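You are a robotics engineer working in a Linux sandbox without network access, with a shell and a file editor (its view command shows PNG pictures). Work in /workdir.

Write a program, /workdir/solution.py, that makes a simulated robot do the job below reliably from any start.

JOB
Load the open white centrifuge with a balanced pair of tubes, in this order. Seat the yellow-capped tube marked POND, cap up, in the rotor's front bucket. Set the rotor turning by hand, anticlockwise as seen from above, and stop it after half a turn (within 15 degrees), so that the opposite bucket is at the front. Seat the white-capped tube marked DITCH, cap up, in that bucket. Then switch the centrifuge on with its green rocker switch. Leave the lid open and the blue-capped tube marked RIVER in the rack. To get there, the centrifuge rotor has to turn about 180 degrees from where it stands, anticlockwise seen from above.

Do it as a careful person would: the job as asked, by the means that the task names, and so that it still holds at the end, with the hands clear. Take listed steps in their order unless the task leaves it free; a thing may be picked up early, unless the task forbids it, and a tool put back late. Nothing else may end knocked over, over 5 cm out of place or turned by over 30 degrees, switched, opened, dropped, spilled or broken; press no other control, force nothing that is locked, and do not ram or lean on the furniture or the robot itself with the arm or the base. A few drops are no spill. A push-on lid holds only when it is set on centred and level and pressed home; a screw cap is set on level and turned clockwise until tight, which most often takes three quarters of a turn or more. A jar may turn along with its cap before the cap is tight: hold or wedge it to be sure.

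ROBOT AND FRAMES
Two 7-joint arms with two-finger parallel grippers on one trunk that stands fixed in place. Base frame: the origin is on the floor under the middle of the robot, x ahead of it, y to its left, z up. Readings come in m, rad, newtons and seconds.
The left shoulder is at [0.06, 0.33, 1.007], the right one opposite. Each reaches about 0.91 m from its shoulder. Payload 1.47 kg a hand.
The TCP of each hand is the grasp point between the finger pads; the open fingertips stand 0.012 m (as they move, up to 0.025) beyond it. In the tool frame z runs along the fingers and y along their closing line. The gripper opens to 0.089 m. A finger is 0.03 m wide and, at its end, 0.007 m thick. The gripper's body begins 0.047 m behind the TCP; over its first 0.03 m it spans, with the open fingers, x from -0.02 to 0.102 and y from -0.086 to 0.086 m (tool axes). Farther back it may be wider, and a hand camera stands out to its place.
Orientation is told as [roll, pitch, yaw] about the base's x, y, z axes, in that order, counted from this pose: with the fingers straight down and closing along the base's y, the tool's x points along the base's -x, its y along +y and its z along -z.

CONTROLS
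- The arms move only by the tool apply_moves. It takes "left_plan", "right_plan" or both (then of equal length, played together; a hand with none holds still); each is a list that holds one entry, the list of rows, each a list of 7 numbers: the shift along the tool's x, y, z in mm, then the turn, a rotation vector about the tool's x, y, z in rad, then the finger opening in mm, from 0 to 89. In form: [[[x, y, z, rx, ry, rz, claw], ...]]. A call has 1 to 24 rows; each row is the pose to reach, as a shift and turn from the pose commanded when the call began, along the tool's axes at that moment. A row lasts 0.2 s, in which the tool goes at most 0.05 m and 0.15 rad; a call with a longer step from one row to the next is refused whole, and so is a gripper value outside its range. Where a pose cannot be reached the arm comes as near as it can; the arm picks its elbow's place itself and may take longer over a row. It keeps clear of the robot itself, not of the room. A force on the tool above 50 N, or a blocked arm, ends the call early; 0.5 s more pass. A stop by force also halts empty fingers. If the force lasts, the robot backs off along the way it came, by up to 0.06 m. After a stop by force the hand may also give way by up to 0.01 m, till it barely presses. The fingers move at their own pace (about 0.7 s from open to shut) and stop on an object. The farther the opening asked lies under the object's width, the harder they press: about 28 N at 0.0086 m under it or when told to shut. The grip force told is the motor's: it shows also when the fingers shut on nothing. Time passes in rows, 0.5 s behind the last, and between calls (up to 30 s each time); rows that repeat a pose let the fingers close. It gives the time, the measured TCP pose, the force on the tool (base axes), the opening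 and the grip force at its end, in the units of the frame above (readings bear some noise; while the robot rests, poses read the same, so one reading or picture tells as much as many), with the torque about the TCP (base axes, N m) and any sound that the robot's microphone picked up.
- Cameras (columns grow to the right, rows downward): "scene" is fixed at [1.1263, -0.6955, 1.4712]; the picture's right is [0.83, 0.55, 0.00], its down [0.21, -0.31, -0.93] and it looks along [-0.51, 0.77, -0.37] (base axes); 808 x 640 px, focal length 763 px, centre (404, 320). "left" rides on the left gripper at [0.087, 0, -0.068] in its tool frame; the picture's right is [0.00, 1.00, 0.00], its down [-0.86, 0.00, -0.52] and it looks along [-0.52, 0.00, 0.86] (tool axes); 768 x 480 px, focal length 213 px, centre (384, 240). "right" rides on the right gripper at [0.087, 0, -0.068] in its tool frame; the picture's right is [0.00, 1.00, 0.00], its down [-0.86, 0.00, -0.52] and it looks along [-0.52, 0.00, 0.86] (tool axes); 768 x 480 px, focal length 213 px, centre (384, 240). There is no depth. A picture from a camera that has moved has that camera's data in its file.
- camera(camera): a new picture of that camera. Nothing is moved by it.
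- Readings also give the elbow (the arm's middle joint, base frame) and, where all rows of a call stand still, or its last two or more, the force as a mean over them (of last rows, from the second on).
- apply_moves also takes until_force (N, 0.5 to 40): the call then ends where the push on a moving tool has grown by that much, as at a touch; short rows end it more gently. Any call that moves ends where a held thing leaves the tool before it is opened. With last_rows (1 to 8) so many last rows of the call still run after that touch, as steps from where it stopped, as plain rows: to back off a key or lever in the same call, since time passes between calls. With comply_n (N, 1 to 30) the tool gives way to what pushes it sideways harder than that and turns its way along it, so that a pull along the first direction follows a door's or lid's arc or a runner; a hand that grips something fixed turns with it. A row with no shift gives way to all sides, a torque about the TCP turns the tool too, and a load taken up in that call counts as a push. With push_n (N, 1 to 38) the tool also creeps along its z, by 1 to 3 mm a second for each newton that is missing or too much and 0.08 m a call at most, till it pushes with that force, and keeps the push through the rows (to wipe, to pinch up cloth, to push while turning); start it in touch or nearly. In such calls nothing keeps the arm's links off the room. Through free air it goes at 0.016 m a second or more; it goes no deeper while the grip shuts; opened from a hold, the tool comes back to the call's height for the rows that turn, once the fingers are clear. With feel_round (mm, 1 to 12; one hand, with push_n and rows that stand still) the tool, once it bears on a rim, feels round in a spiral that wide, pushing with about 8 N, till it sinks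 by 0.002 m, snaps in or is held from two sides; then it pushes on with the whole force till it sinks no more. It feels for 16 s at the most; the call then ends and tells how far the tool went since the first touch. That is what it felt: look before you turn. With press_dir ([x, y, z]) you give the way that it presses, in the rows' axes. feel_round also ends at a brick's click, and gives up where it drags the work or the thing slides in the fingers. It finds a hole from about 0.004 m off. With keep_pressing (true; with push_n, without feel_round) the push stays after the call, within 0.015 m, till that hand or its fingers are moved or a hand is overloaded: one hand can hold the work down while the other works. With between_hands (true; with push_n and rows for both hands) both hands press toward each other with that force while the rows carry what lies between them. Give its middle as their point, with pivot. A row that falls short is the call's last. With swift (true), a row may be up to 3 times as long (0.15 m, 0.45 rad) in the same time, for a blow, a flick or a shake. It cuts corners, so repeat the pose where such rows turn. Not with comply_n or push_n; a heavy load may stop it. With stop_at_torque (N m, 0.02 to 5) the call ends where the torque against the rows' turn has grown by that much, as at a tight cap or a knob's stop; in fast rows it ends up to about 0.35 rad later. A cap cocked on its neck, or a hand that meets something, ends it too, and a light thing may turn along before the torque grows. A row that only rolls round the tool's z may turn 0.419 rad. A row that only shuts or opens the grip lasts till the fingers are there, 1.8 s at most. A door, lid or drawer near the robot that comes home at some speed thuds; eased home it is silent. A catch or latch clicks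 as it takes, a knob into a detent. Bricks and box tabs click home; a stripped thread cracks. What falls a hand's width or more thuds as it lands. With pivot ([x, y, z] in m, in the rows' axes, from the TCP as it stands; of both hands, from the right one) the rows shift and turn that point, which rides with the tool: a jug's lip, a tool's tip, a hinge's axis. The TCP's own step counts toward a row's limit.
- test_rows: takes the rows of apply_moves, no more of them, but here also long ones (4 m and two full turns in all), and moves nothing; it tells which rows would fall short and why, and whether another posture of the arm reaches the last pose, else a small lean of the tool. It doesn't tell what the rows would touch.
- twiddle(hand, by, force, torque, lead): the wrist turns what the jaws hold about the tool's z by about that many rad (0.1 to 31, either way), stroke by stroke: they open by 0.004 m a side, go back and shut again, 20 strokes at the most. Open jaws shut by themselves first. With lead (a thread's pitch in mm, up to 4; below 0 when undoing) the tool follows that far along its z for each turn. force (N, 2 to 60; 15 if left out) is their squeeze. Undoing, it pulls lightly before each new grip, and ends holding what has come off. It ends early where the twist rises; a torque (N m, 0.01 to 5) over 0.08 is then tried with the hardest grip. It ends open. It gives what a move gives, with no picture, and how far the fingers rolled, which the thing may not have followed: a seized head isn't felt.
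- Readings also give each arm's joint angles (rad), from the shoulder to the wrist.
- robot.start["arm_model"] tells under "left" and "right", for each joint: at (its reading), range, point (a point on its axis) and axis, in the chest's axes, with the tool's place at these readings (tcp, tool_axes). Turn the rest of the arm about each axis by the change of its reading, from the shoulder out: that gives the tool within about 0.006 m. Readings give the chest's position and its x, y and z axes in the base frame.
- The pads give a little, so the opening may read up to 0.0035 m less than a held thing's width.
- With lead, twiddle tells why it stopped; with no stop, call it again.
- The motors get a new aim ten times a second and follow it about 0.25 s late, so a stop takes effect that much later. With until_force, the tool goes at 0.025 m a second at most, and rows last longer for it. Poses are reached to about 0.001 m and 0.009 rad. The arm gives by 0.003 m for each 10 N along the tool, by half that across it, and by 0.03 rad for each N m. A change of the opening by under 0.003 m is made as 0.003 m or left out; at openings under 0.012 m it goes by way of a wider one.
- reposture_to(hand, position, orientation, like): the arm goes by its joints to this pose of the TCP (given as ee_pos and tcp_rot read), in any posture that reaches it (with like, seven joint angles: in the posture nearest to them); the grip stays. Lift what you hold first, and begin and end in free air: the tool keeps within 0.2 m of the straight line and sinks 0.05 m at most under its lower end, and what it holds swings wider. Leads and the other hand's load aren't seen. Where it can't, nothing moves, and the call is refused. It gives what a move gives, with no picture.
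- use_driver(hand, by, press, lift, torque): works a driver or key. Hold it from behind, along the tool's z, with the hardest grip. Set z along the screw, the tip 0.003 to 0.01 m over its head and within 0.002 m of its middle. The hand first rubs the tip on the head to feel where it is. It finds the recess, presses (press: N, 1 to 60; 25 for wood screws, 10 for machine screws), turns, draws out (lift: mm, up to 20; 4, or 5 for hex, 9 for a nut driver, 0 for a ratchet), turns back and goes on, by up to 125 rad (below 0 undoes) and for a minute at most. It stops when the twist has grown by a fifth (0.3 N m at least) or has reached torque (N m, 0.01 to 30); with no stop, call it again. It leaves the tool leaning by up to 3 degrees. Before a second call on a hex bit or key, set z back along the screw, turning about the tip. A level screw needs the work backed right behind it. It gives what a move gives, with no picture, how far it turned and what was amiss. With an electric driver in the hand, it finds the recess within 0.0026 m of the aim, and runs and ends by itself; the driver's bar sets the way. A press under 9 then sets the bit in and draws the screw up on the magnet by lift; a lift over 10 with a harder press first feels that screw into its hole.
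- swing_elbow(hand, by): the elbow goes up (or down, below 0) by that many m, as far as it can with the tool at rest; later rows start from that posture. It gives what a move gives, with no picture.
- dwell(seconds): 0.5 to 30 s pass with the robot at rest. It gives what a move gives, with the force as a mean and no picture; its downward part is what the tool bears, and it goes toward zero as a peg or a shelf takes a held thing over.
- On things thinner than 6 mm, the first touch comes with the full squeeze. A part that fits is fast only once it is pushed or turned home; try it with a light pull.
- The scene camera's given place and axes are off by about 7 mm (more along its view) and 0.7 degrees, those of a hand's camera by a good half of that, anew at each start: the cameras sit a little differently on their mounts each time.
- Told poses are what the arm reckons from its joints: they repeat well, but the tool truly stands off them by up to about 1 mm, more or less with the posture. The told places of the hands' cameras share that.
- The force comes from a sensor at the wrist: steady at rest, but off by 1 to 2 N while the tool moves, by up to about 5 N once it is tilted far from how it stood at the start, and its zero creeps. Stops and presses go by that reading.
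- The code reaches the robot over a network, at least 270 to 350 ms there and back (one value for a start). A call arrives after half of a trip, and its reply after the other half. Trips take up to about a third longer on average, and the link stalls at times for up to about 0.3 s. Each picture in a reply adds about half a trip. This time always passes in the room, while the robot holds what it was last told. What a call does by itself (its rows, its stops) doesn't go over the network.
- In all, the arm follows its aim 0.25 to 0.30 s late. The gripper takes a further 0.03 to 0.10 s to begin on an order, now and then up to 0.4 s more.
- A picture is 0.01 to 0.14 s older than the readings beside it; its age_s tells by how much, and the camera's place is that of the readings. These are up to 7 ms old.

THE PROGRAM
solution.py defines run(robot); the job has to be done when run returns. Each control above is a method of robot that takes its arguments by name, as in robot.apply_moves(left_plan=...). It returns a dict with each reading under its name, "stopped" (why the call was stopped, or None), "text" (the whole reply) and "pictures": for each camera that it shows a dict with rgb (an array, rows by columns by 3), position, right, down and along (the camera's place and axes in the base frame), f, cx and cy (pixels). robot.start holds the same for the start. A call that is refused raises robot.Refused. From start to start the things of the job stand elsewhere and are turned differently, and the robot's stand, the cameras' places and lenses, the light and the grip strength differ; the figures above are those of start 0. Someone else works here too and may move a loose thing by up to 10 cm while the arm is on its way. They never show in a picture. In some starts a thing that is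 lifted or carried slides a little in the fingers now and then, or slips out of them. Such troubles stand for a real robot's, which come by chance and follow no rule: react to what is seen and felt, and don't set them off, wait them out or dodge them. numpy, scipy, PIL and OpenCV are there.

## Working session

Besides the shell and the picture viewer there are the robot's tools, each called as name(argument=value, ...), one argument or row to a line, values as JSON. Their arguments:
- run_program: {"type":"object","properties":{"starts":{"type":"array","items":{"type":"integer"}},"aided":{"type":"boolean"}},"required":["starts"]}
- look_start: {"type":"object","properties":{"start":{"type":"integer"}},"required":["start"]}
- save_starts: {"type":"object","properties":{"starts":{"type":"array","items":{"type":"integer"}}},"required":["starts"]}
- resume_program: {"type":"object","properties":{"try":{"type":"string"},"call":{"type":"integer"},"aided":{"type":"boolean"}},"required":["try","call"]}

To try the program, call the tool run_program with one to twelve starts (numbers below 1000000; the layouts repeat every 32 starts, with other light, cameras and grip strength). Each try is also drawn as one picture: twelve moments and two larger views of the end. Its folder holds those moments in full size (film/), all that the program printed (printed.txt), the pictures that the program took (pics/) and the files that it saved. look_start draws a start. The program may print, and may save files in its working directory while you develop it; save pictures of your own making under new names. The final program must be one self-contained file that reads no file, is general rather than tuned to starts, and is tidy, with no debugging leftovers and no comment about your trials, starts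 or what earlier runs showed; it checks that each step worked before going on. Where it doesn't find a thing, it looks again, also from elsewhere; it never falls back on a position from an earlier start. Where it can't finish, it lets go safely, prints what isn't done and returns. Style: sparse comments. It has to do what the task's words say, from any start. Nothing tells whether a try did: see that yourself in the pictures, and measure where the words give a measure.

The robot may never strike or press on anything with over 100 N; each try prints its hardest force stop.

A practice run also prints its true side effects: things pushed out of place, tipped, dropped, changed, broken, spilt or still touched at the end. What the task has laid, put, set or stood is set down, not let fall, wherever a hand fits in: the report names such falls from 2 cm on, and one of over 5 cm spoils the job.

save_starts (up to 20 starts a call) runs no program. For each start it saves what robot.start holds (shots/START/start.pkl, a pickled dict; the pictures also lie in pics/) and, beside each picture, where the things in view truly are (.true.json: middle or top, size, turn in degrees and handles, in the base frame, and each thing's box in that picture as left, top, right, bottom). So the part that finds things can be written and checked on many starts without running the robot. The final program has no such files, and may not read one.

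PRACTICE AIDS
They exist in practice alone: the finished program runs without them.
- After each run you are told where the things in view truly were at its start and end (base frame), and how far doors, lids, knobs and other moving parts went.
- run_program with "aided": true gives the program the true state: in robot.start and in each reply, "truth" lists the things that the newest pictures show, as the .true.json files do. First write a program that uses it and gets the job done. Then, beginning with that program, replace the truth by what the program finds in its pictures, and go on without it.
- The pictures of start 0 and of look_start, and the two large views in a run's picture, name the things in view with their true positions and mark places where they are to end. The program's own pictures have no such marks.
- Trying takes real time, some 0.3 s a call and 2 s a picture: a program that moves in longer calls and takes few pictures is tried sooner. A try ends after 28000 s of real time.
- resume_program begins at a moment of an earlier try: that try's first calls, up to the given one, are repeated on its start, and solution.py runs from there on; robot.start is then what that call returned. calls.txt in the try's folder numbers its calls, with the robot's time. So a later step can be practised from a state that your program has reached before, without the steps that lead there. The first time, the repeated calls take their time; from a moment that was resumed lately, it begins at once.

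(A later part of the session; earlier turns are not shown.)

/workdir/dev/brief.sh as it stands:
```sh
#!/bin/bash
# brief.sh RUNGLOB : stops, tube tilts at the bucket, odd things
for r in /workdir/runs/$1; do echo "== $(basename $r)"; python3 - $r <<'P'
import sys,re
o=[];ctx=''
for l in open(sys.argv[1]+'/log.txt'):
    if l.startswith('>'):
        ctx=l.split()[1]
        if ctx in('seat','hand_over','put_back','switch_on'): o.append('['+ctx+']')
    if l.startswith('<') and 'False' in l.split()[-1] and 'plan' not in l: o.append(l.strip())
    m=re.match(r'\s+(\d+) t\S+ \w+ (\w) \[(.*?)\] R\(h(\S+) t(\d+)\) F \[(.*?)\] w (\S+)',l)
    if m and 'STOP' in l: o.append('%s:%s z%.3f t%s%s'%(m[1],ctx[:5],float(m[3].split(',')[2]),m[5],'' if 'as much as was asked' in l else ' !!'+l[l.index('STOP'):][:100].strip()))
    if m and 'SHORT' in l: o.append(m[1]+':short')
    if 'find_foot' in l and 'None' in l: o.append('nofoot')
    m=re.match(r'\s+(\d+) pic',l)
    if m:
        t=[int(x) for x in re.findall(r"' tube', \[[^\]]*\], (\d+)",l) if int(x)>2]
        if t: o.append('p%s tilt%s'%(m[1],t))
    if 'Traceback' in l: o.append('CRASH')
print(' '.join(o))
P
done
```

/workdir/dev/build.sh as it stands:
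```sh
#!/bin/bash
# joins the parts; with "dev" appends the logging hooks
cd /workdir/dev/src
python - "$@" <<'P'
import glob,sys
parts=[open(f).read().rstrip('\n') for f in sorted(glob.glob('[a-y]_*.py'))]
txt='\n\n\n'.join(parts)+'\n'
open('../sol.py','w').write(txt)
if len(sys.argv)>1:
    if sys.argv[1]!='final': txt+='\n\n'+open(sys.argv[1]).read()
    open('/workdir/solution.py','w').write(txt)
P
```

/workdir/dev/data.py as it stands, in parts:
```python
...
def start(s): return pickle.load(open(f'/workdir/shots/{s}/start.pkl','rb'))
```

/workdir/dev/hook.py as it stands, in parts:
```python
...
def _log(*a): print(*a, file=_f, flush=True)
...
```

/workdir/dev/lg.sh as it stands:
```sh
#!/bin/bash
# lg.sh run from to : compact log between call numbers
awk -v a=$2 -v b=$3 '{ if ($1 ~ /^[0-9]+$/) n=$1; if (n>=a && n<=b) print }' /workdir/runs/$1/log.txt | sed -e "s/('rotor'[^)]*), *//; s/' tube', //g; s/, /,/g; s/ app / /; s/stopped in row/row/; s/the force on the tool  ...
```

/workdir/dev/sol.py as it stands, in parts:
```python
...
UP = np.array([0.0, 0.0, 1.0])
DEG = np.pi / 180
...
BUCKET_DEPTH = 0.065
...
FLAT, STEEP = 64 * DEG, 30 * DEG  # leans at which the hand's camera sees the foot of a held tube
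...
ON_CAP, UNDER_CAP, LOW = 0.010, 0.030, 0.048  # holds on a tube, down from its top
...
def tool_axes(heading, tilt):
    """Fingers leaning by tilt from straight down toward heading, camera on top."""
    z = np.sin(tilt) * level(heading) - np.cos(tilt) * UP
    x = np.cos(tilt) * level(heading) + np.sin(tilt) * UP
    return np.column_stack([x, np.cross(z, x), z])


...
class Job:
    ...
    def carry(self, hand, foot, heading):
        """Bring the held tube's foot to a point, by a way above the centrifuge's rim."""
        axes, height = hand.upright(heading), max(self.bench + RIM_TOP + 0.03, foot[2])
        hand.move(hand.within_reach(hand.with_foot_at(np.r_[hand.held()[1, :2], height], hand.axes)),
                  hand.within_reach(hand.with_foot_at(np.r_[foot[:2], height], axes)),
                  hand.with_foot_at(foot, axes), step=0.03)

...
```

run_program(
  starts=[41,42,43,45,46,49,50,51,52,53,16],
  aided=true,
)

```text
start 41: the program ran to its end; ended at 199 s after 88 calls; force stops 1, the hardest at 50 N; side effects: none; picture: runs/024_start41/film.png
truly, at the start (base frame, m): centrifuge tube middle [0.745, -0.109, 0.973], turned -90.0 degrees; centrifuge rotor middle [0.89, 0.22, 1.041], turned to 0.0 degrees (shut 0.0, open 180.0); centrifuge tube middle [0.745, -0.193, 0.973], turned -90.0 degrees; centrifuge back bucket top [1.0, 0.22, 1.02], turned -90.0 degrees; centrifuge power switch middle [0.626, 0.055, 0.975], turned to -7.0 degrees (shut -7.0, open 7.0); centrifuge start button middle [0.618, 0.19, 0.968], slid to -0.0 (shut 0.0, open 0.004); photometer read button middle [0.685, -0.53, 0.961], slid to -0.0 (shut 0.0, open 0.004); photometer power switch middle [0.696, -0.62, 0.97], turned to 7.0 degrees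 (shut -7.0, open 7.0); centrifuge time dial middle [0.612, 0.29, 0.972], turned to 0.0 degrees (shut 0.0, open 180.0); centrifuge stop button middle [0.618, 0.13, 0.968], slid to -0.0 (shut 0.0, open 0.004); cuvette middle [0.64, -0.746, 0.939], turned -90.0 degrees; photometer zero button middle [0.685, -0.46, 0.961], slid to -0.0 (shut 0.0, open 0.004); cuvette middle [0.64, -0.782, 0.939], turned -90.0 degrees; centrifuge speed dial middle [0.62, 0.38, 0.978], turned to 0.0 degrees (shut 0.0, open 180.0); cuvette middle [0.64, -0.818, 0.939], turned -90.0 degrees
truly, at the end (base frame, m): centrifuge tube middle [1.0, 0.22, 1.079], turned 96.0 degrees; centrifuge front bucket top [1.0, 0.22, 1.02], turned 90.0 degrees; centrifuge rotor middle [0.89, 0.22, 1.041], turned to 179.9 degrees (shut 0.0, open 180.0); centrifuge tube middle [0.78, 0.22, 1.079], turned -58.0 degrees; centrifuge power switch middle [0.626, 0.055, 0.975], turned to 7.0 degrees (shut -7.0, open 7.0)
truly, parts that move: centrifuge rotor turns from 0 (shut) to 180 (open) degrees: 0 at the start, 0 to 179.9 on the way, 179.9 at the end; centrifuge power switch turns from -7 (shut) to 7 (open) degrees: -7 at the start, -7 to 7 on the way, 7 at the end; centrifuge start button slides from 0 (shut) to 4 (open) mm: -0 at the start, -0 to -0 on the way, -0 at the end; photometer read button slides from 0 (shut) to 4 (open) mm: -0 at the start, -0 to -0 on the way, -0 at the end; photometer power switch turns from -7 (shut) to 7 (open) degrees: 7 at the start, 7 to 7 on the way, 7 at the end; centrifuge time dial turns from 0 (shut) to 180 (open) degrees: 0 at the start, 0 to 0 on the way, 0 at the end; centrifuge stop button slides from 0 (shut) to 4 (open) mm: -0 at the start, -0 to -0 on the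 way, -0 at the end; photometer zero button slides from 0 (shut) to 4 (open) mm: -0 at the start, -0 to -0 on the way, -0 at the end
Done.

start 42: the program ran to its end; ended at 187 s after 90 calls; force stops 0; side effects: none; picture: runs/024_start42/film.png
truly, at the start (base frame, m): centrifuge tube middle [0.508, -0.059, 0.973], turned -90.0 degrees; centrifuge rotor middle [0.84, 0.27, 1.041], turned to 0.0 degrees (shut 0.0, open 180.0); centrifuge tube middle [0.508, -0.143, 0.973], turned -90.0 degrees; centrifuge back bucket top [0.95, 0.27, 1.02], turned -90.0 degrees; centrifuge power switch middle [0.576, 0.105, 0.975], turned to -7.0 degrees (shut -7.0, open 7.0); centrifuge tube middle [0.508, -0.017, 0.973], turned -90.0 degrees; tube rack middle [0.508, -0.08, 0.935], turned -90.0 degrees; photometer wavelength dial middle [0.643, -0.305, 0.975], turned to 0.0 degrees (shut 0.0, open 240.0); centrifuge start button middle [0.568, 0.24, 0.968], slid to -0.0 (shut 0.0, open 0.004); centrifuge stop button middle [0.568, 0.18, 0.968], slid to -0.0 (shut 0.0, open 0.004); centrifuge time dial middle [0.562, 0.34, 0.972], turned to 0.0 degrees (shut 0.0, open 180.0)
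truly, at the end (base frame, m): centrifuge tube middle [0.951, 0.271, 1.079], turned 97.0 degrees; centrifuge front bucket top [0.95, 0.27, 1.02], turned 90.0 degrees; centrifuge rotor middle [0.84, 0.27, 1.041], turned to 180.0 degrees (shut 0.0, open 180.0); centrifuge tube middle [0.73, 0.27, 1.079], turned -89.0 degrees; centrifuge power switch middle [0.576, 0.105, 0.975], turned to 7.0 degrees (shut -7.0, open 7.0)
truly, parts that move: centrifuge rotor turns from 0 (shut) to 180 (open) degrees: 0 at the start, 0 to 180 on the way, 180 at the end; centrifuge power switch turns from -7 (shut) to 7 (open) degrees: -7 at the start, -7 to 7 on the way, 7 at the end; photometer wavelength dial turns from 0 (shut) to 240 (open) degrees: 0 at the start, 0 to 0 on the way, 0 at the end; centrifuge start button slides from 0 (shut) to 4 (open) mm: -0 at the start, -0 to -0 on the way, -0 at the end; centrifuge stop button slides from 0 (shut) to 4 (open) mm: -0 at the start, -0 to -0 on the way, -0 at the end; centrifuge time dial turns from 0 (shut) to 180 (open) degrees: 0 at the start, 0 to 0 on the way, 0 at the end; centrifuge speed dial turns from 0 (shut) to 180 (open) degrees: 0 at the start, 0 to 0 on the way, 0 at the end; centrifuge lid turns from 0 (shut) to 85 (open) degrees: 85 at the start, 85 to 85 on the way, 85 at the end
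Done.

start 43: the program ran to its end; ended at 195 s after 90 calls; force stops 1, the hardest at 50 N; side effects: none; picture: runs/024_start43/film.png
truly, at the start (base frame, m): centrifuge tube middle [0.655, -0.059, 0.973], turned -90.0 degrees; centrifuge front bucket top [0.73, 0.27, 1.02], turned -90.0 degrees; centrifuge rotor middle [0.84, 0.27, 1.041], turned to 0.0 degrees (shut 0.0, open 180.0); centrifuge tube middle [0.655, -0.143, 0.973], turned -90.0 degrees; centrifuge back bucket top [0.95, 0.27, 1.02], turned -90.0 degrees; centrifuge power switch middle [0.576, 0.105, 0.975], turned to -7.0 degrees (shut -7.0, open 7.0); centrifuge tube middle [0.655, -0.017, 0.973], turned -90.0 degrees; tube rack middle [0.655, -0.08, 0.935], turned -90.0 degrees; photometer wavelength dial middle [0.643, -0.305, 0.975], turned to 0.0 degrees (shut 0.0, open 240.0); centrifuge stop button middle [0.568, 0.18, 0.968], slid to -0.0 (shut 0.0, open 0.004)
truly, at the end (base frame, m): centrifuge tube middle [0.949, 0.265, 1.079], turned 98.0 degrees; centrifuge front bucket top [0.95, 0.266, 1.02], turned 88.0 degrees; centrifuge rotor middle [0.84, 0.27, 1.041], turned to 178.2 degrees (shut 0.0, open 180.0); centrifuge tube middle [0.731, 0.274, 1.079], turned -89.0 degrees; centrifuge back bucket top [0.73, 0.274, 1.02], turned 88.0 degrees; centrifuge power switch middle [0.576, 0.105, 0.975], turned to 7.0 degrees (shut -7.0, open 7.0)
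truly, parts that move: centrifuge rotor turns from 0 (shut) to 180 (open) degrees: 0 at the start, -0.9 to 178.2 on the way, 178.2 at the end; centrifuge power switch turns from -7 (shut) to 7 (open) degrees: -7 at the start, -7 to 7 on the way, 7 at the end; photometer wavelength dial turns from 0 (shut) to 240 (open) degrees: 0 at the start, 0 to 0 on the way, 0 at the end; centrifuge stop button slides from 0 (shut) to 4 (open) mm: -0 at the start, -0 to -0 on the way, -0 at the end; centrifuge time dial turns from 0 (shut) to 180 (open) degrees: 0 at the start, 0 to 0 on the way, 0 at the end; centrifuge speed dial turns from 0 (shut) to 180 (open) degrees: 0 at the start, 0 to 0 on the way, 0 at the end; centrifuge start button slides from 0 (shut) to 4 (open) mm: -0 at the start, -0 to -0 on the way, -0 at the end; centrifuge lid turns from 0 (shut) to 85 (open) degrees: 85 at the start, 85 to 85 on the way, 85 at the end
Done.

start 45: the program ran to its end; ended at 187 s after 87 calls; force stops 0; side effects: none; picture: runs/024_start45/film.png
truly, at the start (base frame, m): centrifuge tube middle [0.64, -0.159, 0.973], turned -90.0 degrees; centrifuge rotor middle [0.84, 0.17, 1.041], turned to 0.0 degrees (shut 0.0, open 180.0); centrifuge tube middle [0.64, -0.243, 0.973], turned -90.0 degrees; centrifuge back bucket top [0.95, 0.17, 1.02], turned -90.0 degrees; centrifuge power switch middle [0.576, 0.005, 0.975], turned to -7.0 degrees (shut -7.0, open 7.0); centrifuge stop button middle [0.568, 0.08, 0.968], slid to -0.0 (shut 0.0, open 0.004); centrifuge start button middle [0.568, 0.14, 0.968], slid to -0.0 (shut 0.0, open 0.004); centrifuge time dial middle [0.562, 0.24, 0.972], turned to 0.0 degrees (shut 0.0, open 180.0); centrifuge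 speed dial middle [0.57, 0.33, 0.978], turned to 0.0 degrees (shut 0.0, open 180.0)
truly, at the end (base frame, m): centrifuge tube middle [0.952, 0.168, 1.079], turned 89.0 degrees; centrifuge front bucket top [0.95, 0.168, 1.02], turned 89.0 degrees; centrifuge rotor middle [0.84, 0.17, 1.041], turned to 178.8 degrees (shut 0.0, open 180.0); centrifuge tube middle [0.729, 0.174, 1.079], turned -68.0 degrees; centrifuge power switch middle [0.576, 0.005, 0.975], turned to 7.0 degrees (shut -7.0, open 7.0)
truly, parts that move: centrifuge rotor turns from 0 (shut) to 180 (open) degrees: 0 at the start, 0 to 178.8 on the way, 178.8 at the end; centrifuge power switch turns from -7 (shut) to 7 (open) degrees: -7 at the start, -7 to 7 on the way, 7 at the end; centrifuge stop button slides from 0 (shut) to 4 (open) mm: -0 at the start, -0 to -0 on the way, -0 at the end; centrifuge start button slides from 0 (shut) to 4 (open) mm: -0 at the start, -0 to -0 on the way, -0 at the end; centrifuge time dial turns from 0 (shut) to 180 (open) degrees: 0 at the start, 0 to 0 on the way, 0 at the end; centrifuge speed dial turns from 0 (shut) to 180 (open) degrees: 0 at the start, 0 to 0 on the way, 0 at the end; photometer wavelength dial turns from 0 (shut) to 240 (open) degrees: 0 at the start, 0 to 0 on the way, 0 at the end; centrifuge lid turns from 0 (shut) to 85 (open) degrees: 85 at the start, 85 to 85 on the way, 85 at the end
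Done.

start 46: the program ran to its end; ended at 181 s after 86 calls; force stops 0; side effects: none; picture: runs/024_start46/film.png
truly, at the start (base frame, m): centrifuge tube middle [0.632, -0.059, 0.973], turned -90.0 degrees; centrifuge rotor middle [0.84, 0.27, 1.041], turned to 0.0 degrees (shut 0.0, open 180.0); centrifuge tube middle [0.632, -0.143, 0.973], turned -90.0 degrees; centrifuge back bucket top [0.95, 0.27, 1.02], turned -90.0 degrees; centrifuge power switch middle [0.576, 0.105, 0.975], turned to -7.0 degrees (shut -7.0, open 7.0); centrifuge stop button middle [0.568, 0.18, 0.968], slid to -0.0 (shut 0.0, open 0.004); centrifuge start button middle [0.568, 0.24, 0.968], slid to -0.0 (shut 0.0, open 0.004); centrifuge time dial middle [0.562, 0.34, 0.972], turned to 0.0 degrees (shut 0.0, open 180.0); centrifuge speed dial middle [0.57, 0.43, 0.978], turned to 0.0 degrees (shut 0.0, open 180.0); centrifuge tube middle [0.632, -0.017, 0.973], turned -90.0 degrees
truly, at the end (base frame, m): centrifuge tube middle [0.95, 0.266, 1.079], turned 90.0 degrees; centrifuge front bucket top [0.95, 0.268, 1.02], turned 89.0 degrees; centrifuge rotor middle [0.84, 0.27, 1.041], turned to 178.9 degrees (shut 0.0, open 180.0); centrifuge tube middle [0.732, 0.273, 1.079], turned -89.0 degrees; centrifuge power switch middle [0.576, 0.105, 0.975], turned to 7.0 degrees (shut -7.0, open 7.0)
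truly, parts that move: centrifuge rotor turns from 0 (shut) to 180 (open) degrees: 0 at the start, 0 to 179.1 on the way, 178.9 at the end; centrifuge power switch turns from -7 (shut) to 7 (open) degrees: -7 at the start, -7 to 7 on the way, 7 at the end; centrifuge stop button slides from 0 (shut) to 4 (open) mm: -0 at the start, -0 to -0 on the way, -0 at the end; centrifuge start button slides from 0 (shut) to 4 (open) mm: -0 at the start, -0 to -0 on the way, -0 at the end; centrifuge time dial turns from 0 (shut) to 180 (open) degrees: 0 at the start, 0 to 0 on the way, 0 at the end; centrifuge speed dial turns from 0 (shut) to 180 (open) degrees: 0 at the start, 0 to 0 on the way, 0 at the end; photometer wavelength dial turns from 0 (shut) to 240 (open) degrees: 0 at the start, 0 to 0 on the way, 0 at the end; centrifuge lid turns from 0 (shut) to 85 (open) degrees: 85 at the start, 85 to 85 on the way, 85 at the end
Done.

start 49: the program ran to its end; ended at 196 s after 90 calls; force stops 0; side effects: none; picture: runs/024_start49/film.png
truly, at the start (base frame, m): centrifuge tube middle [0.768, -0.109, 0.973], turned -90.0 degrees; centrifuge rotor middle [0.89, 0.22, 1.041], turned to 0.0 degrees (shut 0.0, open 180.0); centrifuge tube middle [0.768, -0.193, 0.973], turned -90.0 degrees; centrifuge back bucket top [1.0, 0.22, 1.02], turned -90.0 degrees; centrifuge power switch middle [0.626, 0.055, 0.975], turned to -7.0 degrees (shut -7.0, open 7.0); centrifuge start button middle [0.618, 0.19, 0.968], slid to -0.0 (shut 0.0, open 0.004); centrifuge stop button middle [0.618, 0.13, 0.968], slid to -0.0 (shut 0.0, open 0.004); centrifuge time dial middle [0.612, 0.29, 0.972], turned to 0.0 degrees (shut 0.0, open 180.0); centrifuge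 speed dial middle [0.62, 0.38, 0.978], turned to 0.0 degrees (shut 0.0, open 180.0)
truly, at the end (base frame, m): centrifuge tube middle [1.001, 0.218, 1.079], turned 99.0 degrees; centrifuge front bucket top [1.0, 0.217, 1.02], turned 88.0 degrees; centrifuge rotor middle [0.89, 0.22, 1.041], turned to 178.5 degrees (shut 0.0, open 180.0); centrifuge tube middle [0.78, 0.223, 1.079], turned -60.0 degrees; centrifuge power switch middle [0.626, 0.055, 0.975], turned to 7.0 degrees (shut -7.0, open 7.0)
truly, parts that move: centrifuge rotor turns from 0 (shut) to 180 (open) degrees: 0 at the start, -0.4 to 178.5 on the way, 178.5 at the end; centrifuge power switch turns from -7 (shut) to 7 (open) degrees: -7 at the start, -7 to 7 on the way, 7 at the end; centrifuge start button slides from 0 (shut) to 4 (open) mm: -0 at the start, -0 to -0 on the way, -0 at the end; centrifuge stop button slides from 0 (shut) to 4 (open) mm: -0 at the start, -0 to -0 on the way, -0 at the end; centrifuge time dial turns from 0 (shut) to 180 (open) degrees: 0 at the start, 0 to 0 on the way, 0 at the end; centrifuge speed dial turns from 0 (shut) to 180 (open) degrees: 0 at the start, 0 to 0 on the way, 0 at the end; centrifuge lid turns from 0 (shut) to 85 (open) degrees: 85 at the start, 85 to 85 on the way, 85 at the end; photometer wavelength dial turns from 0 (shut) to 240 (open) degrees: 0 at the start, 0 to 0 on the way, 0 at the end
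Done.

start 50: the program ran to its end; ended at 192 s after 88 calls; force stops 0; side effects: none; picture: runs/024_start50/film.png
truly, at the start (base frame, m): centrifuge tube middle [0.59, -0.121, 0.973], turned -90.0 degrees; centrifuge rotor middle [0.84, 0.17, 1.041], turned to 0.0 degrees (shut 0.0, open 180.0); centrifuge tube middle [0.59, -0.205, 0.973], turned -90.0 degrees; centrifuge power switch middle [0.576, 0.005, 0.975], turned to -7.0 degrees (shut -7.0, open 7.0); centrifuge start button middle [0.568, 0.14, 0.968], slid to -0.0 (shut 0.0, open 0.004); centrifuge stop button middle [0.568, 0.08, 0.968], slid to -0.0 (shut 0.0, open 0.004); centrifuge time dial middle [0.562, 0.24, 0.972], turned to 0.0 degrees (shut 0.0, open 180.0); centrifuge speed dial middle [0.57, 0.33, 0.978], turned to 0.0 degrees (shut 0.0, open 180.0); centrifuge tube middle [0.59, -0.079, 0.973], turned -90.0 degrees; tube rack middle [0.59, -0.142, 0.935], turned -90.0 degrees
truly, at the end (base frame, m): centrifuge tube middle [0.949, 0.167, 1.079], turned 83.0 degrees; centrifuge front bucket top [0.95, 0.166, 1.02], turned 88.0 degrees; centrifuge rotor middle [0.84, 0.17, 1.041], turned to 178.1 degrees (shut 0.0, open 180.0); centrifuge tube middle [0.727, 0.174, 1.079], turned -78.0 degrees; centrifuge power switch middle [0.576, 0.005, 0.975], turned to 7.0 degrees (shut -7.0, open 7.0)
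truly, parts that move: centrifuge rotor turns from 0 (shut) to 180 (open) degrees: 0 at the start, -0.1 to 178.6 on the way, 178.1 at the end; centrifuge power switch turns from -7 (shut) to 7 (open) degrees: -7 at the start, -7 to 7 on the way, 7 at the end; centrifuge start button slides from 0 (shut) to 4 (open) mm: -0 at the start, -0 to -0 on the way, -0 at the end; centrifuge stop button slides from 0 (shut) to 4 (open) mm: -0 at the start, -0 to -0 on the way, -0 at the end; centrifuge time dial turns from 0 (shut) to 180 (open) degrees: 0 at the start, 0 to 0 on the way, 0 at the end; centrifuge speed dial turns from 0 (shut) to 180 (open) degrees: 0 at the start, 0 to 0 on the way, 0 at the end; photometer wavelength dial turns from 0 (shut) to 240 (open) degrees: 0 at the start, 0 to 0 on the way, 0 at the end; centrifuge lid turns from 0 (shut) to 85 (open) degrees: 85 at the start, 85 to 85 on the way, 85 at the end
The white tube slipped out of the fingers.
Done.

start 51: the program ran to its end; ended at 198 s after 89 calls; force stops 0; side effects: none; picture: runs/024_start51/film.png
truly, at the start (base frame, m): centrifuge tube middle [0.686, -0.059, 0.973], turned -90.0 degrees; centrifuge rotor middle [0.89, 0.27, 1.041], turned to 0.0 degrees (shut 0.0, open 180.0); centrifuge tube middle [0.686, -0.143, 0.973], turned -90.0 degrees; centrifuge power switch middle [0.626, 0.105, 0.975], turned to -7.0 degrees (shut -7.0, open 7.0); centrifuge stop button middle [0.618, 0.18, 0.968], slid to -0.0 (shut 0.0, open 0.004); centrifuge start button middle [0.618, 0.24, 0.968], slid to -0.0 (shut 0.0, open 0.004); centrifuge tube middle [0.686, -0.017, 0.973], turned -90.0 degrees; tube rack middle [0.686, -0.08, 0.935], turned -90.0 degrees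; centrifuge time dial middle [0.612, 0.34, 0.972], turned to 0.0 degrees (shut 0.0, open 180.0); photometer wavelength dial middle [0.693, -0.305, 0.975], turned to 0.0 degrees (shut 0.0, open 240.0)
truly, at the end (base frame, m): centrifuge tube middle [1.0, 0.268, 1.079], turned 90.0 degrees; centrifuge front bucket top [1.0, 0.269, 1.02], turned 89.0 degrees; centrifuge rotor middle [0.89, 0.27, 1.041], turned to 179.3 degrees (shut 0.0, open 180.0); centrifuge tube middle [0.779, 0.272, 1.079], turned -75.0 degrees; centrifuge power switch middle [0.626, 0.105, 0.975], turned to 7.0 degrees (shut -7.0, open 7.0)
truly, parts that move: centrifuge rotor turns from 0 (shut) to 180 (open) degrees: 0 at the start, 0 to 179.3 on the way, 179.3 at the end; centrifuge power switch turns from -7 (shut) to 7 (open) degrees: -7 at the start, -7 to 7 on the way, 7 at the end; centrifuge stop button slides from 0 (shut) to 4 (open) mm: -0 at the start, -0 to -0 on the way, -0 at the end; centrifuge start button slides from 0 (shut) to 4 (open) mm: -0 at the start, -0 to -0 on the way, -0 at the end; centrifuge time dial turns from 0 (shut) to 180 (open) degrees: 0 at the start, 0 to 0 on the way, 0 at the end; photometer wavelength dial turns from 0 (shut) to 240 (open) degrees: 0 at the start, 0 to 0 on the way, 0 at the end; centrifuge speed dial turns from 0 (shut) to 180 (open) degrees: 0 at the start, 0 to 0 on the way, 0 at the end; centrifuge lid turns from 0 (shut) to 85 (open) degrees: 85 at the start, 85 to 85 on the way, 85 at the end
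Done.

start 52: the program ran to its end; ended at 193 s after 90 calls; force stops 0; side effects: none; picture: runs/024_start52/film.png
truly, at the start (base frame, m): centrifuge tube middle [0.675, -0.109, 0.973], turned -90.0 degrees; centrifuge rotor middle [0.84, 0.22, 1.041], turned to 0.0 degrees (shut 0.0, open 180.0); centrifuge tube middle [0.675, -0.193, 0.973], turned -90.0 degrees; centrifuge back bucket top [0.95, 0.22, 1.02], turned -90.0 degrees; centrifuge power switch middle [0.576, 0.055, 0.975], turned to -7.0 degrees (shut -7.0, open 7.0); centrifuge stop button middle [0.568, 0.13, 0.968], slid to -0.0 (shut 0.0, open 0.004); centrifuge start button middle [0.568, 0.19, 0.968], slid to -0.0 (shut 0.0, open 0.004); centrifuge time dial middle [0.562, 0.29, 0.972], turned to 0.0 degrees (shut 0.0, open 180.0); centrifuge speed dial middle [0.57, 0.38, 0.978], turned to 0.0 degrees (shut 0.0, open 180.0); centrifuge tube middle [0.675, -0.067, 0.973], turned -90.0 degrees
truly, at the end (base frame, m): centrifuge tube middle [0.949, 0.22, 1.079], turned 90.0 degrees; centrifuge front bucket top [0.95, 0.218, 1.02], turned 89.0 degrees; centrifuge rotor middle [0.84, 0.22, 1.041], turned to 179.2 degrees (shut 0.0, open 180.0); centrifuge tube middle [0.73, 0.222, 1.079], turned -80.0 degrees; centrifuge power switch middle [0.576, 0.055, 0.975], turned to 7.0 degrees (shut -7.0, open 7.0)
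truly, parts that move: centrifuge rotor turns from 0 (shut) to 180 (open) degrees: 0 at the start, 0 to 179.2 on the way, 179.2 at the end; centrifuge power switch turns from -7 (shut) to 7 (open) degrees: -7 at the start, -7 to 7 on the way, 7 at the end; centrifuge stop button slides from 0 (shut) to 4 (open) mm: -0 at the start, -0 to -0 on the way, -0 at the end; centrifuge start button slides from 0 (shut) to 4 (open) mm: -0 at the start, -0 to -0 on the way, -0 at the end; centrifuge time dial turns from 0 (shut) to 180 (open) degrees: 0 at the start, 0 to 0 on the way, 0 at the end; centrifuge speed dial turns from 0 (shut) to 180 (open) degrees: 0 at the start, 0 to 0 on the way, 0 at the end; photometer wavelength dial turns from 0 (shut) to 240 (open) degrees: 0 at the start, 0 to 0 on the way, 0 at the end; centrifuge lid turns from 0 (shut) to 85 (open) degrees: 85 at the start, 85 to 85 on the way, 85 at the end
Done.

start 53: the program ran to its end; ended at 190 s after 87 calls; force stops 0; side effects: none; picture: runs/024_start53/film.png
truly, at the start (base frame, m): centrifuge tube middle [0.753, -0.109, 0.973], turned -90.0 degrees; centrifuge rotor middle [0.89, 0.22, 1.041], turned to 0.0 degrees (shut 0.0, open 180.0); centrifuge tube middle [0.753, -0.193, 0.973], turned -90.0 degrees; centrifuge power switch middle [0.626, 0.055, 0.975], turned to -7.0 degrees (shut -7.0, open 7.0); centrifuge start button middle [0.618, 0.19, 0.968], slid to -0.0 (shut 0.0, open 0.004); centrifuge stop button middle [0.618, 0.13, 0.968], slid to -0.0 (shut 0.0, open 0.004); centrifuge time dial middle [0.612, 0.29, 0.972], turned to 0.0 degrees (shut 0.0, open 180.0); centrifuge speed dial middle [0.62, 0.38, 0.978], turned to 0.0 degrees (shut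 0.0, open 180.0)
truly, at the end (base frame, m): centrifuge tube middle [0.999, 0.22, 1.079], turned 100.0 degrees; centrifuge front bucket top [1.0, 0.219, 1.02], turned 90.0 degrees; centrifuge rotor middle [0.89, 0.22, 1.041], turned to 179.7 degrees (shut 0.0, open 180.0); centrifuge tube middle [0.781, 0.221, 1.079], turned -59.0 degrees; centrifuge power switch middle [0.626, 0.055, 0.975], turned to 7.0 degrees (shut -7.0, open 7.0)
truly, parts that move: centrifuge rotor turns from 0 (shut) to 180 (open) degrees: 0 at the start, 0 to 179.7 on the way, 179.7 at the end; centrifuge power switch turns from -7 (shut) to 7 (open) degrees: -7 at the start, -7 to 7 on the way, 7 at the end; centrifuge start button slides from 0 (shut) to 4 (open) mm: -0 at the start, -0 to -0 on the way, -0 at the end; centrifuge stop button slides from 0 (shut) to 4 (open) mm: -0 at the start, -0 to -0 on the way, -0 at the end; centrifuge time dial turns from 0 (shut) to 180 (open) degrees: 0 at the start, 0 to 0 on the way, 0 at the end; centrifuge speed dial turns from 0 (shut) to 180 (open) degrees: 0 at the start, 0 to 0 on the way, 0 at the end; centrifuge lid turns from 0 (shut) to 85 (open) degrees: 85 at the start, 85 to 85 on the way, 85 at the end; photometer wavelength dial turns from 0 (shut) to 240 (open) degrees: 0 at the start, 0 to 0 on the way, 0 at the end
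Done.

start 16: the program ran to its end; ended at 291 s after 131 calls; force stops 0; side effects: none; picture: runs/024_start16/film.png
truly, at the start (base frame, m): centrifuge tube middle [0.775, -0.159, 0.973], turned -90.0 degrees; centrifuge front bucket top [0.73, 0.17, 1.02], turned -90.0 degrees; centrifuge rotor middle [0.84, 0.17, 1.041], turned to 0.0 degrees (shut 0.0, open 180.0); centrifuge tube middle [0.775, -0.243, 0.973], turned -90.0 degrees; centrifuge back bucket top [0.95, 0.17, 1.02], turned -90.0 degrees; centrifuge power switch middle [0.576, 0.005, 0.975], turned to -7.0 degrees (shut -7.0, open 7.0); photometer read button middle [0.635, -0.58, 0.961], slid to -0.0 (shut 0.0, open 0.004); photometer power switch middle [0.646, -0.67, 0.97], turned to 7.0 degrees (shut -7.0, open 7.0); photometer zero button middle [0.635, -0.51, 0.961], slid to -0.0 (shut 0.0, open 0.004); cuvette middle [0.59, -0.796, 0.939], turned -90.0 degrees; cuvette middle [0.59, -0.832, 0.939], turned -90.0 degrees; photometer wavelength dial middle [0.643, -0.405, 0.975], turned to 0.0 degrees (shut 0.0, open 240.0); centrifuge start button middle [0.568, 0.14, 0.968], slid to -0.0 (shut 0.0, open 0.004); centrifuge stop button middle [0.568, 0.08, 0.968], slid to -0.0 (shut 0.0, open 0.004); centrifuge time dial middle [0.562, 0.24, 0.972], turned to 0.0 degrees (shut 0.0, open 180.0); cuvette middle [0.59, -0.868, 0.939], turned -90.0 degrees
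truly, at the end (base frame, m): centrifuge tube middle [0.95, 0.172, 1.079], turned -126.0 degrees; centrifuge front bucket top [0.95, 0.17, 1.02], turned 90.0 degrees; centrifuge rotor middle [0.84, 0.17, 1.041], turned to 180.0 degrees (shut 0.0, open 180.0); centrifuge tube middle [0.73, 0.169, 1.079], turned 59.0 degrees; centrifuge back bucket top [0.73, 0.17, 1.02], turned 90.0 degrees; centrifuge power switch middle [0.576, 0.005, 0.975], turned to 7.0 degrees (shut -7.0, open 7.0)
truly, parts that move: centrifuge rotor turns from 0 (shut) to 180 (open) degrees: 0 at the start, 0 to 180 on the way, 180 at the end; centrifuge power switch turns from -7 (shut) to 7 (open) degrees: -7 at the start, -7 to 7 on the way, 7 at the end; photometer read button slides from 0 (shut) to 4 (open) mm: -0 at the start, -0 to -0 on the way, -0 at the end; photometer power switch turns from -7 (shut) to 7 (open) degrees: 7 at the start, 7 to 7 on the way, 7 at the end; photometer zero button slides from 0 (shut) to 4 (open) mm: -0 at the start, -0 to -0 on the way, -0 at the end; photometer wavelength dial turns from 0 (shut) to 240 (open) degrees: 0 at the start, 0 to 0 on the way, 0 at the end; centrifuge start button slides from 0 (shut) to 4 (open) mm: -0 at the start, -0 to -0 on the way, -0 at the end; centrifuge stop button slides from 0 (shut) to 4 (open) mm: -0 at the start, -0 to -0 on the way, -0 at the end
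Done.
```

```bash
cd /workdir/dev; ./brief.sh '024_*' | paste - - | cut -c1-330;  ./lg.sh 024_start50 63 72 260 | grep -v "mount_err\|find_rotor" | sed 's/ q \[.*e \[[^]]*\]//' | cut -c1-190; ./lg.sh 024_start41 77 86 260 | sed 's/ q \[.*e \[[^]]*\]//' | cut -c1-170
```

```text
== 024_start16	[seat] [hand_over] nofoot 41:lower z1.111 t64 nofoot [seat] [hand_over] 110:lower z1.112 t64 nofoot [switch_on]
== 024_start41	[seat] 21:lower z1.111 t64 [seat] 68:lower z1.111 t64 nofoot [switch_on] 83:switc z0.996 t55 !!STOP stopped in row 4 (left hand): the force on the tool passed its limit at 50 N (the readings  cli
== 024_start42	[seat] p19 tilt[18] 24:lower z1.123 t81 nofoot [seat] 71:lower z1.111 t64 nofoot [switch_on]
== 024_start43	[seat] p20 tilt[4] 22:lower z1.112 t67 [seat] 70:lower z1.111 t63 nofoot [switch_on] 85:switc z0.997 t55 !!STOP stopped in row 7 (left hand): the force on the tool passed its limit at 50 N (the readings  cli
== 024_start45	[seat] 23:lower z1.112 t64 nofoot [seat] 70:lower z1.111 t65 nofoot [switch_on]
== 024_start46	[seat] 21:lower z1.112 t64 [seat] 67:lower z1.112 t64 [switch_on]
== 024_start49	[seat] 23:lower z1.111 t63 nofoot [seat] 70:lower z1.111 t64 nofoot [switch_on]
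== 024_start50	[seat] 21:lower z1.111 t64 [seat] p66 tilt[8] 70:lower z1.148 t69 !!STOP stopped in row 13 (left hand): the held thing left the tool; the commanded pose is now the [switch_on]
== 024_start51	[seat] 21:lower z1.112 t63 nofoot [seat] p65 tilt[16] p67 tilt[3] 70:lower z1.119 t78 [switch_on]
== 024_start52	[seat] 22:lower z1.110 t64 nofoot [seat] 70:lower z1.111 t64 nofoot [switch_on]
== 024_start53	[seat] 22:lower z1.111 t64 nofoot [seat] 68:lower z1.110 t64 nofoot [switch_on]
 63 t139.2 l [0.5833,-0.2032,1.0058] R(h-6 t64) F [-1.0,-0.7,0.6] w 0.0155 
< take True
 64 t141.1 l [0.5834,-0.2031,1.0762] R(h-6 t64) F [-0.9,-0.8,0.1] w 0.0155 
> lower_in (left,white,fn,0.0650,-0.0031)
 65 t146.5 l [0.7243,0.1742,1.1948] R(h-0 t64) F [-1.1,-0.6,0.8] w 0.0155 
 66 pic left [([0.949,0.168,1.079],0),([0.747,0.174,1.151],8),([0.59,-0.079,0.973],0)]
 find_cap (white) -> None
 find_cap (white) -> [0.7542,0.1746,1.2122]
 find_foot () -> [0.7407,0.1755,1.095]
 find_cap (white) -> [0.7548,0.1749,1.2092]
 find_foot () -> [0.741,0.1756,1.092]
 67 t148.9 l [0.7031,0.1735,1.197] R(h0 t71) F [-1.1,-0.9,0.6] w 0.0155 
 68 pic left [([0.949,0.168,1.079],0),([0.731,0.173,1.157],1),([0.59,-0.079,0.973],0)]
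 find_cap (white) -> [0.7258,0.1722,1.2232]
 find_foot () -> [0.7301,0.1732,1.1053]
 69 t150.8 l [0.7081,0.1746,1.1895] R(h-0 t69) F [-1.2,-0.5,0.7] w 0.0155 
 70 t154.8 l [0.7063,0.1749,1.1478] R(h-1 t69) F [-2.1,-0.6,0.6] w 0.0 STOP row 13 (left hand): the held thing left the tool; the commanded pose is now the 
 71 t156.2 l [0.7065,0.1747,1.2006] R(h-1 t69) F [-0.9,-0.9,0.4] w 0.0 
 72 t157.8 l [0.707,0.1715,1.2036] R(h-0 t50) F [-1.1,-0.3,1.0] w 0.0889 
 77 t176.2 l [0.6022,0.0534,1.0018] R(h0 t55) F [0.0,-0.2,0.0] w 0.0 
 78 t178.6 l [0.6029,0.0543,1.0] R(h0 t55) F [-0.2,-0.4,0.1] w 0.0 
 79 t180.9 l [0.6042,0.054,0.9993] R(h0 t55) F [-0.2,-0.4,0.0] w 0.0 
 80 t183.3 l [0.6054,0.0534,0.9986] R(h0 t55) F [-1.9,-1.2,2.4] w 0.0 
 81 t185.7 l [0.6054,0.0534,0.9985] R(h0 t55) F [-6.0,0.3,5.7] w 0.0 
 82 t187.9 l [0.6054,0.0535,0.9984] R(h0 t55) F [-8.0,0.5,7.3] w 0.0 
 83 t189.6 l [0.6055,0.0549,0.9955] R(h0 t55) F [-2.2,0.8,1.7] w 0.0 STOP row 4 (left hand): the force on the tool passed its limit at 50 N (the readings click
 84 t191.2 l [0.5811,0.054,1.027] R(h0 t55) F [-0.1,-0.1,0.3] w 0.0 
 85 t192.7 l [0.5367,0.0532,1.0861] R(h0 t55) F [-0.2,-0.3,0.0] w 0.0 
 86 pic left [([1.0,0.22,1.079],0),([0.78,0.22,1.079],0),([0.745,-0.067,0.973],0)]
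 display_lit () -> True
> withdraw ()
```

```bash
cd /workdir/dev; python3 - <<'E'
import glob,re,numpy as np
o=[]
for r in sorted(glob.glob('../runs/02[1-9]_*')):
    L=open(r+'/log.txt').read()
    if '> switch_on' not in L: continue
    L=L[L.index('> switch_on'):].split('\n'); P=[];F=[]
    for l in L:
        m=re.match(r'\s+(\d+) t\S+ \w+ (\w) \[(.*?)\] R.*? F \[(.*?)\]',l)
        if m:
            P.append(eval(m[3])); F.append(eval(m[4]))
            if 'click' in l: break
    F=np.array(F)-F[3]; P=np.array(P)
    o.append('%s:%.0f>%.0f/%.1f%s'%(r.split('start')[1],np.linalg.norm(F[-2]),np.linalg.norm(F[-1]),1000*np.linalg.norm(P[-1]-P[-2]),'!' if 'limit' in l else ''))
print(*o)
E
grep -h "limit" ../runs/024_start41/calls.txt ../runs/024_start41/printed.txt | head -3
```

```text
11:6>9/2.9 13:9>8/2.5 14:2>1/2.8 17:4>3/2.3 19:10>9/2.5 2:3>2/2.5 20:3>2/2.6 21:10>11/2.4 5:8>10/2.4 8:3>4/2.8 10:11>12/2.1 18:0>0/2.5 47:5>5/2.6 5:7>8/2.3 7:4>4/3.0 8:5>7/2.7 32:0>1/2.8 33:4>5/2.5 34:3>3/2.6 35:9>9/2.8 36:9>8/2.8 37:6>7/2.3 38:5>5/3.0 39:6>6/2.5 40:2>0/2.1 44:6>8/2.8 48:6>4/2.3 16:0>0/2.3 41:11>3/3.2! 42:6>8/2.7 43:9>1/2.2! 45:0>2/2.2 46:6>1/2.5 49:4>5/2.3 50:8>7/2.7 51:7>7/2.4 52:7>10/2.6 53:4>4/3.0
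```

```bash
cd /workdir/dev; python3 - <<'E'
import pickle
keys={s:round(pickle.load(open(f'../shots/{s}/start.pkl','rb'))['left_ee_pos'][0],3) for s in (0,5,15,3,8)}
print(keys)
open('hook2.py','w').write(open('hook.py').read()+'''
_K=%r
_run2=run
def run(robot):
    s=min(_K,key=lambda k:abs(_K[k]-robot.start['left_ee_pos'][0])); _log('variant',s); n={'low':0,'tub':0,'case':0,'rack':0}
    if s in (0,8):
        li=Job.lower_in
        def lower_in(self,hand,colour,fm,depth,heading):
            if depth==BUCKET_DEPTH and colour==('yellow' if s==0 else 'white') and not n['low']:
                n['low']=1; self.carry(hand, fm(None) + 0.018 * UP, heading); return False
            return li(self,hand,colour,fm,depth,heading)
        Job.lower_in=lower_in
    if s==5:
        pg=Job.plan_grasp
        def plan(self,top,others):
            r=pg(self,top,others)
            if len(others)==2:
                h=[x for x in self.hands if x is not self.main][0]
                return h,tool_axes(self.case.heading-20*DEG,FLAT),LOW,True
            return r
        Job.plan_grasp=plan
    if s==15:
        pg=Job.plan_grasp
        def plan(self,top,others):
            r=pg(self,top,others); return (r[0],r[1],UNDER_CAP,r[3]) if len(others)==2 else r
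        Job.plan_grasp=plan
    if s==3:
        tr=Job.tubes_in_rack; fc=find_case; fr=find_rack
        def tubes(self):
            t=tr(self); n['tub']+=1
            return {k:v+np.array({1:[.03,.02,0],3:[-.008,.009,0]}.get(n['tub'],[0,0,0])) for k,v in t.items()}
        Job.tubes_in_rack=tubes
        def fcase(v):
            n['case']+=1; r=fc(v); return r if n['case']>12 else (0,None)
        def frack(v,b):
            n['rack']+=1; r=fr(v,b); return r if n['rack']>3 and n['rack']!=5 else (0,None)
        globals()['find_case']=fcase; globals()['find_rack']=frack
    _run2(robot)
'''%keys)
E
./build.sh ../hook2.py
```

```text
{0: 0.286, 5: 0.318, 15: 0.355, 3: 0.326, 8: 0.367}
```

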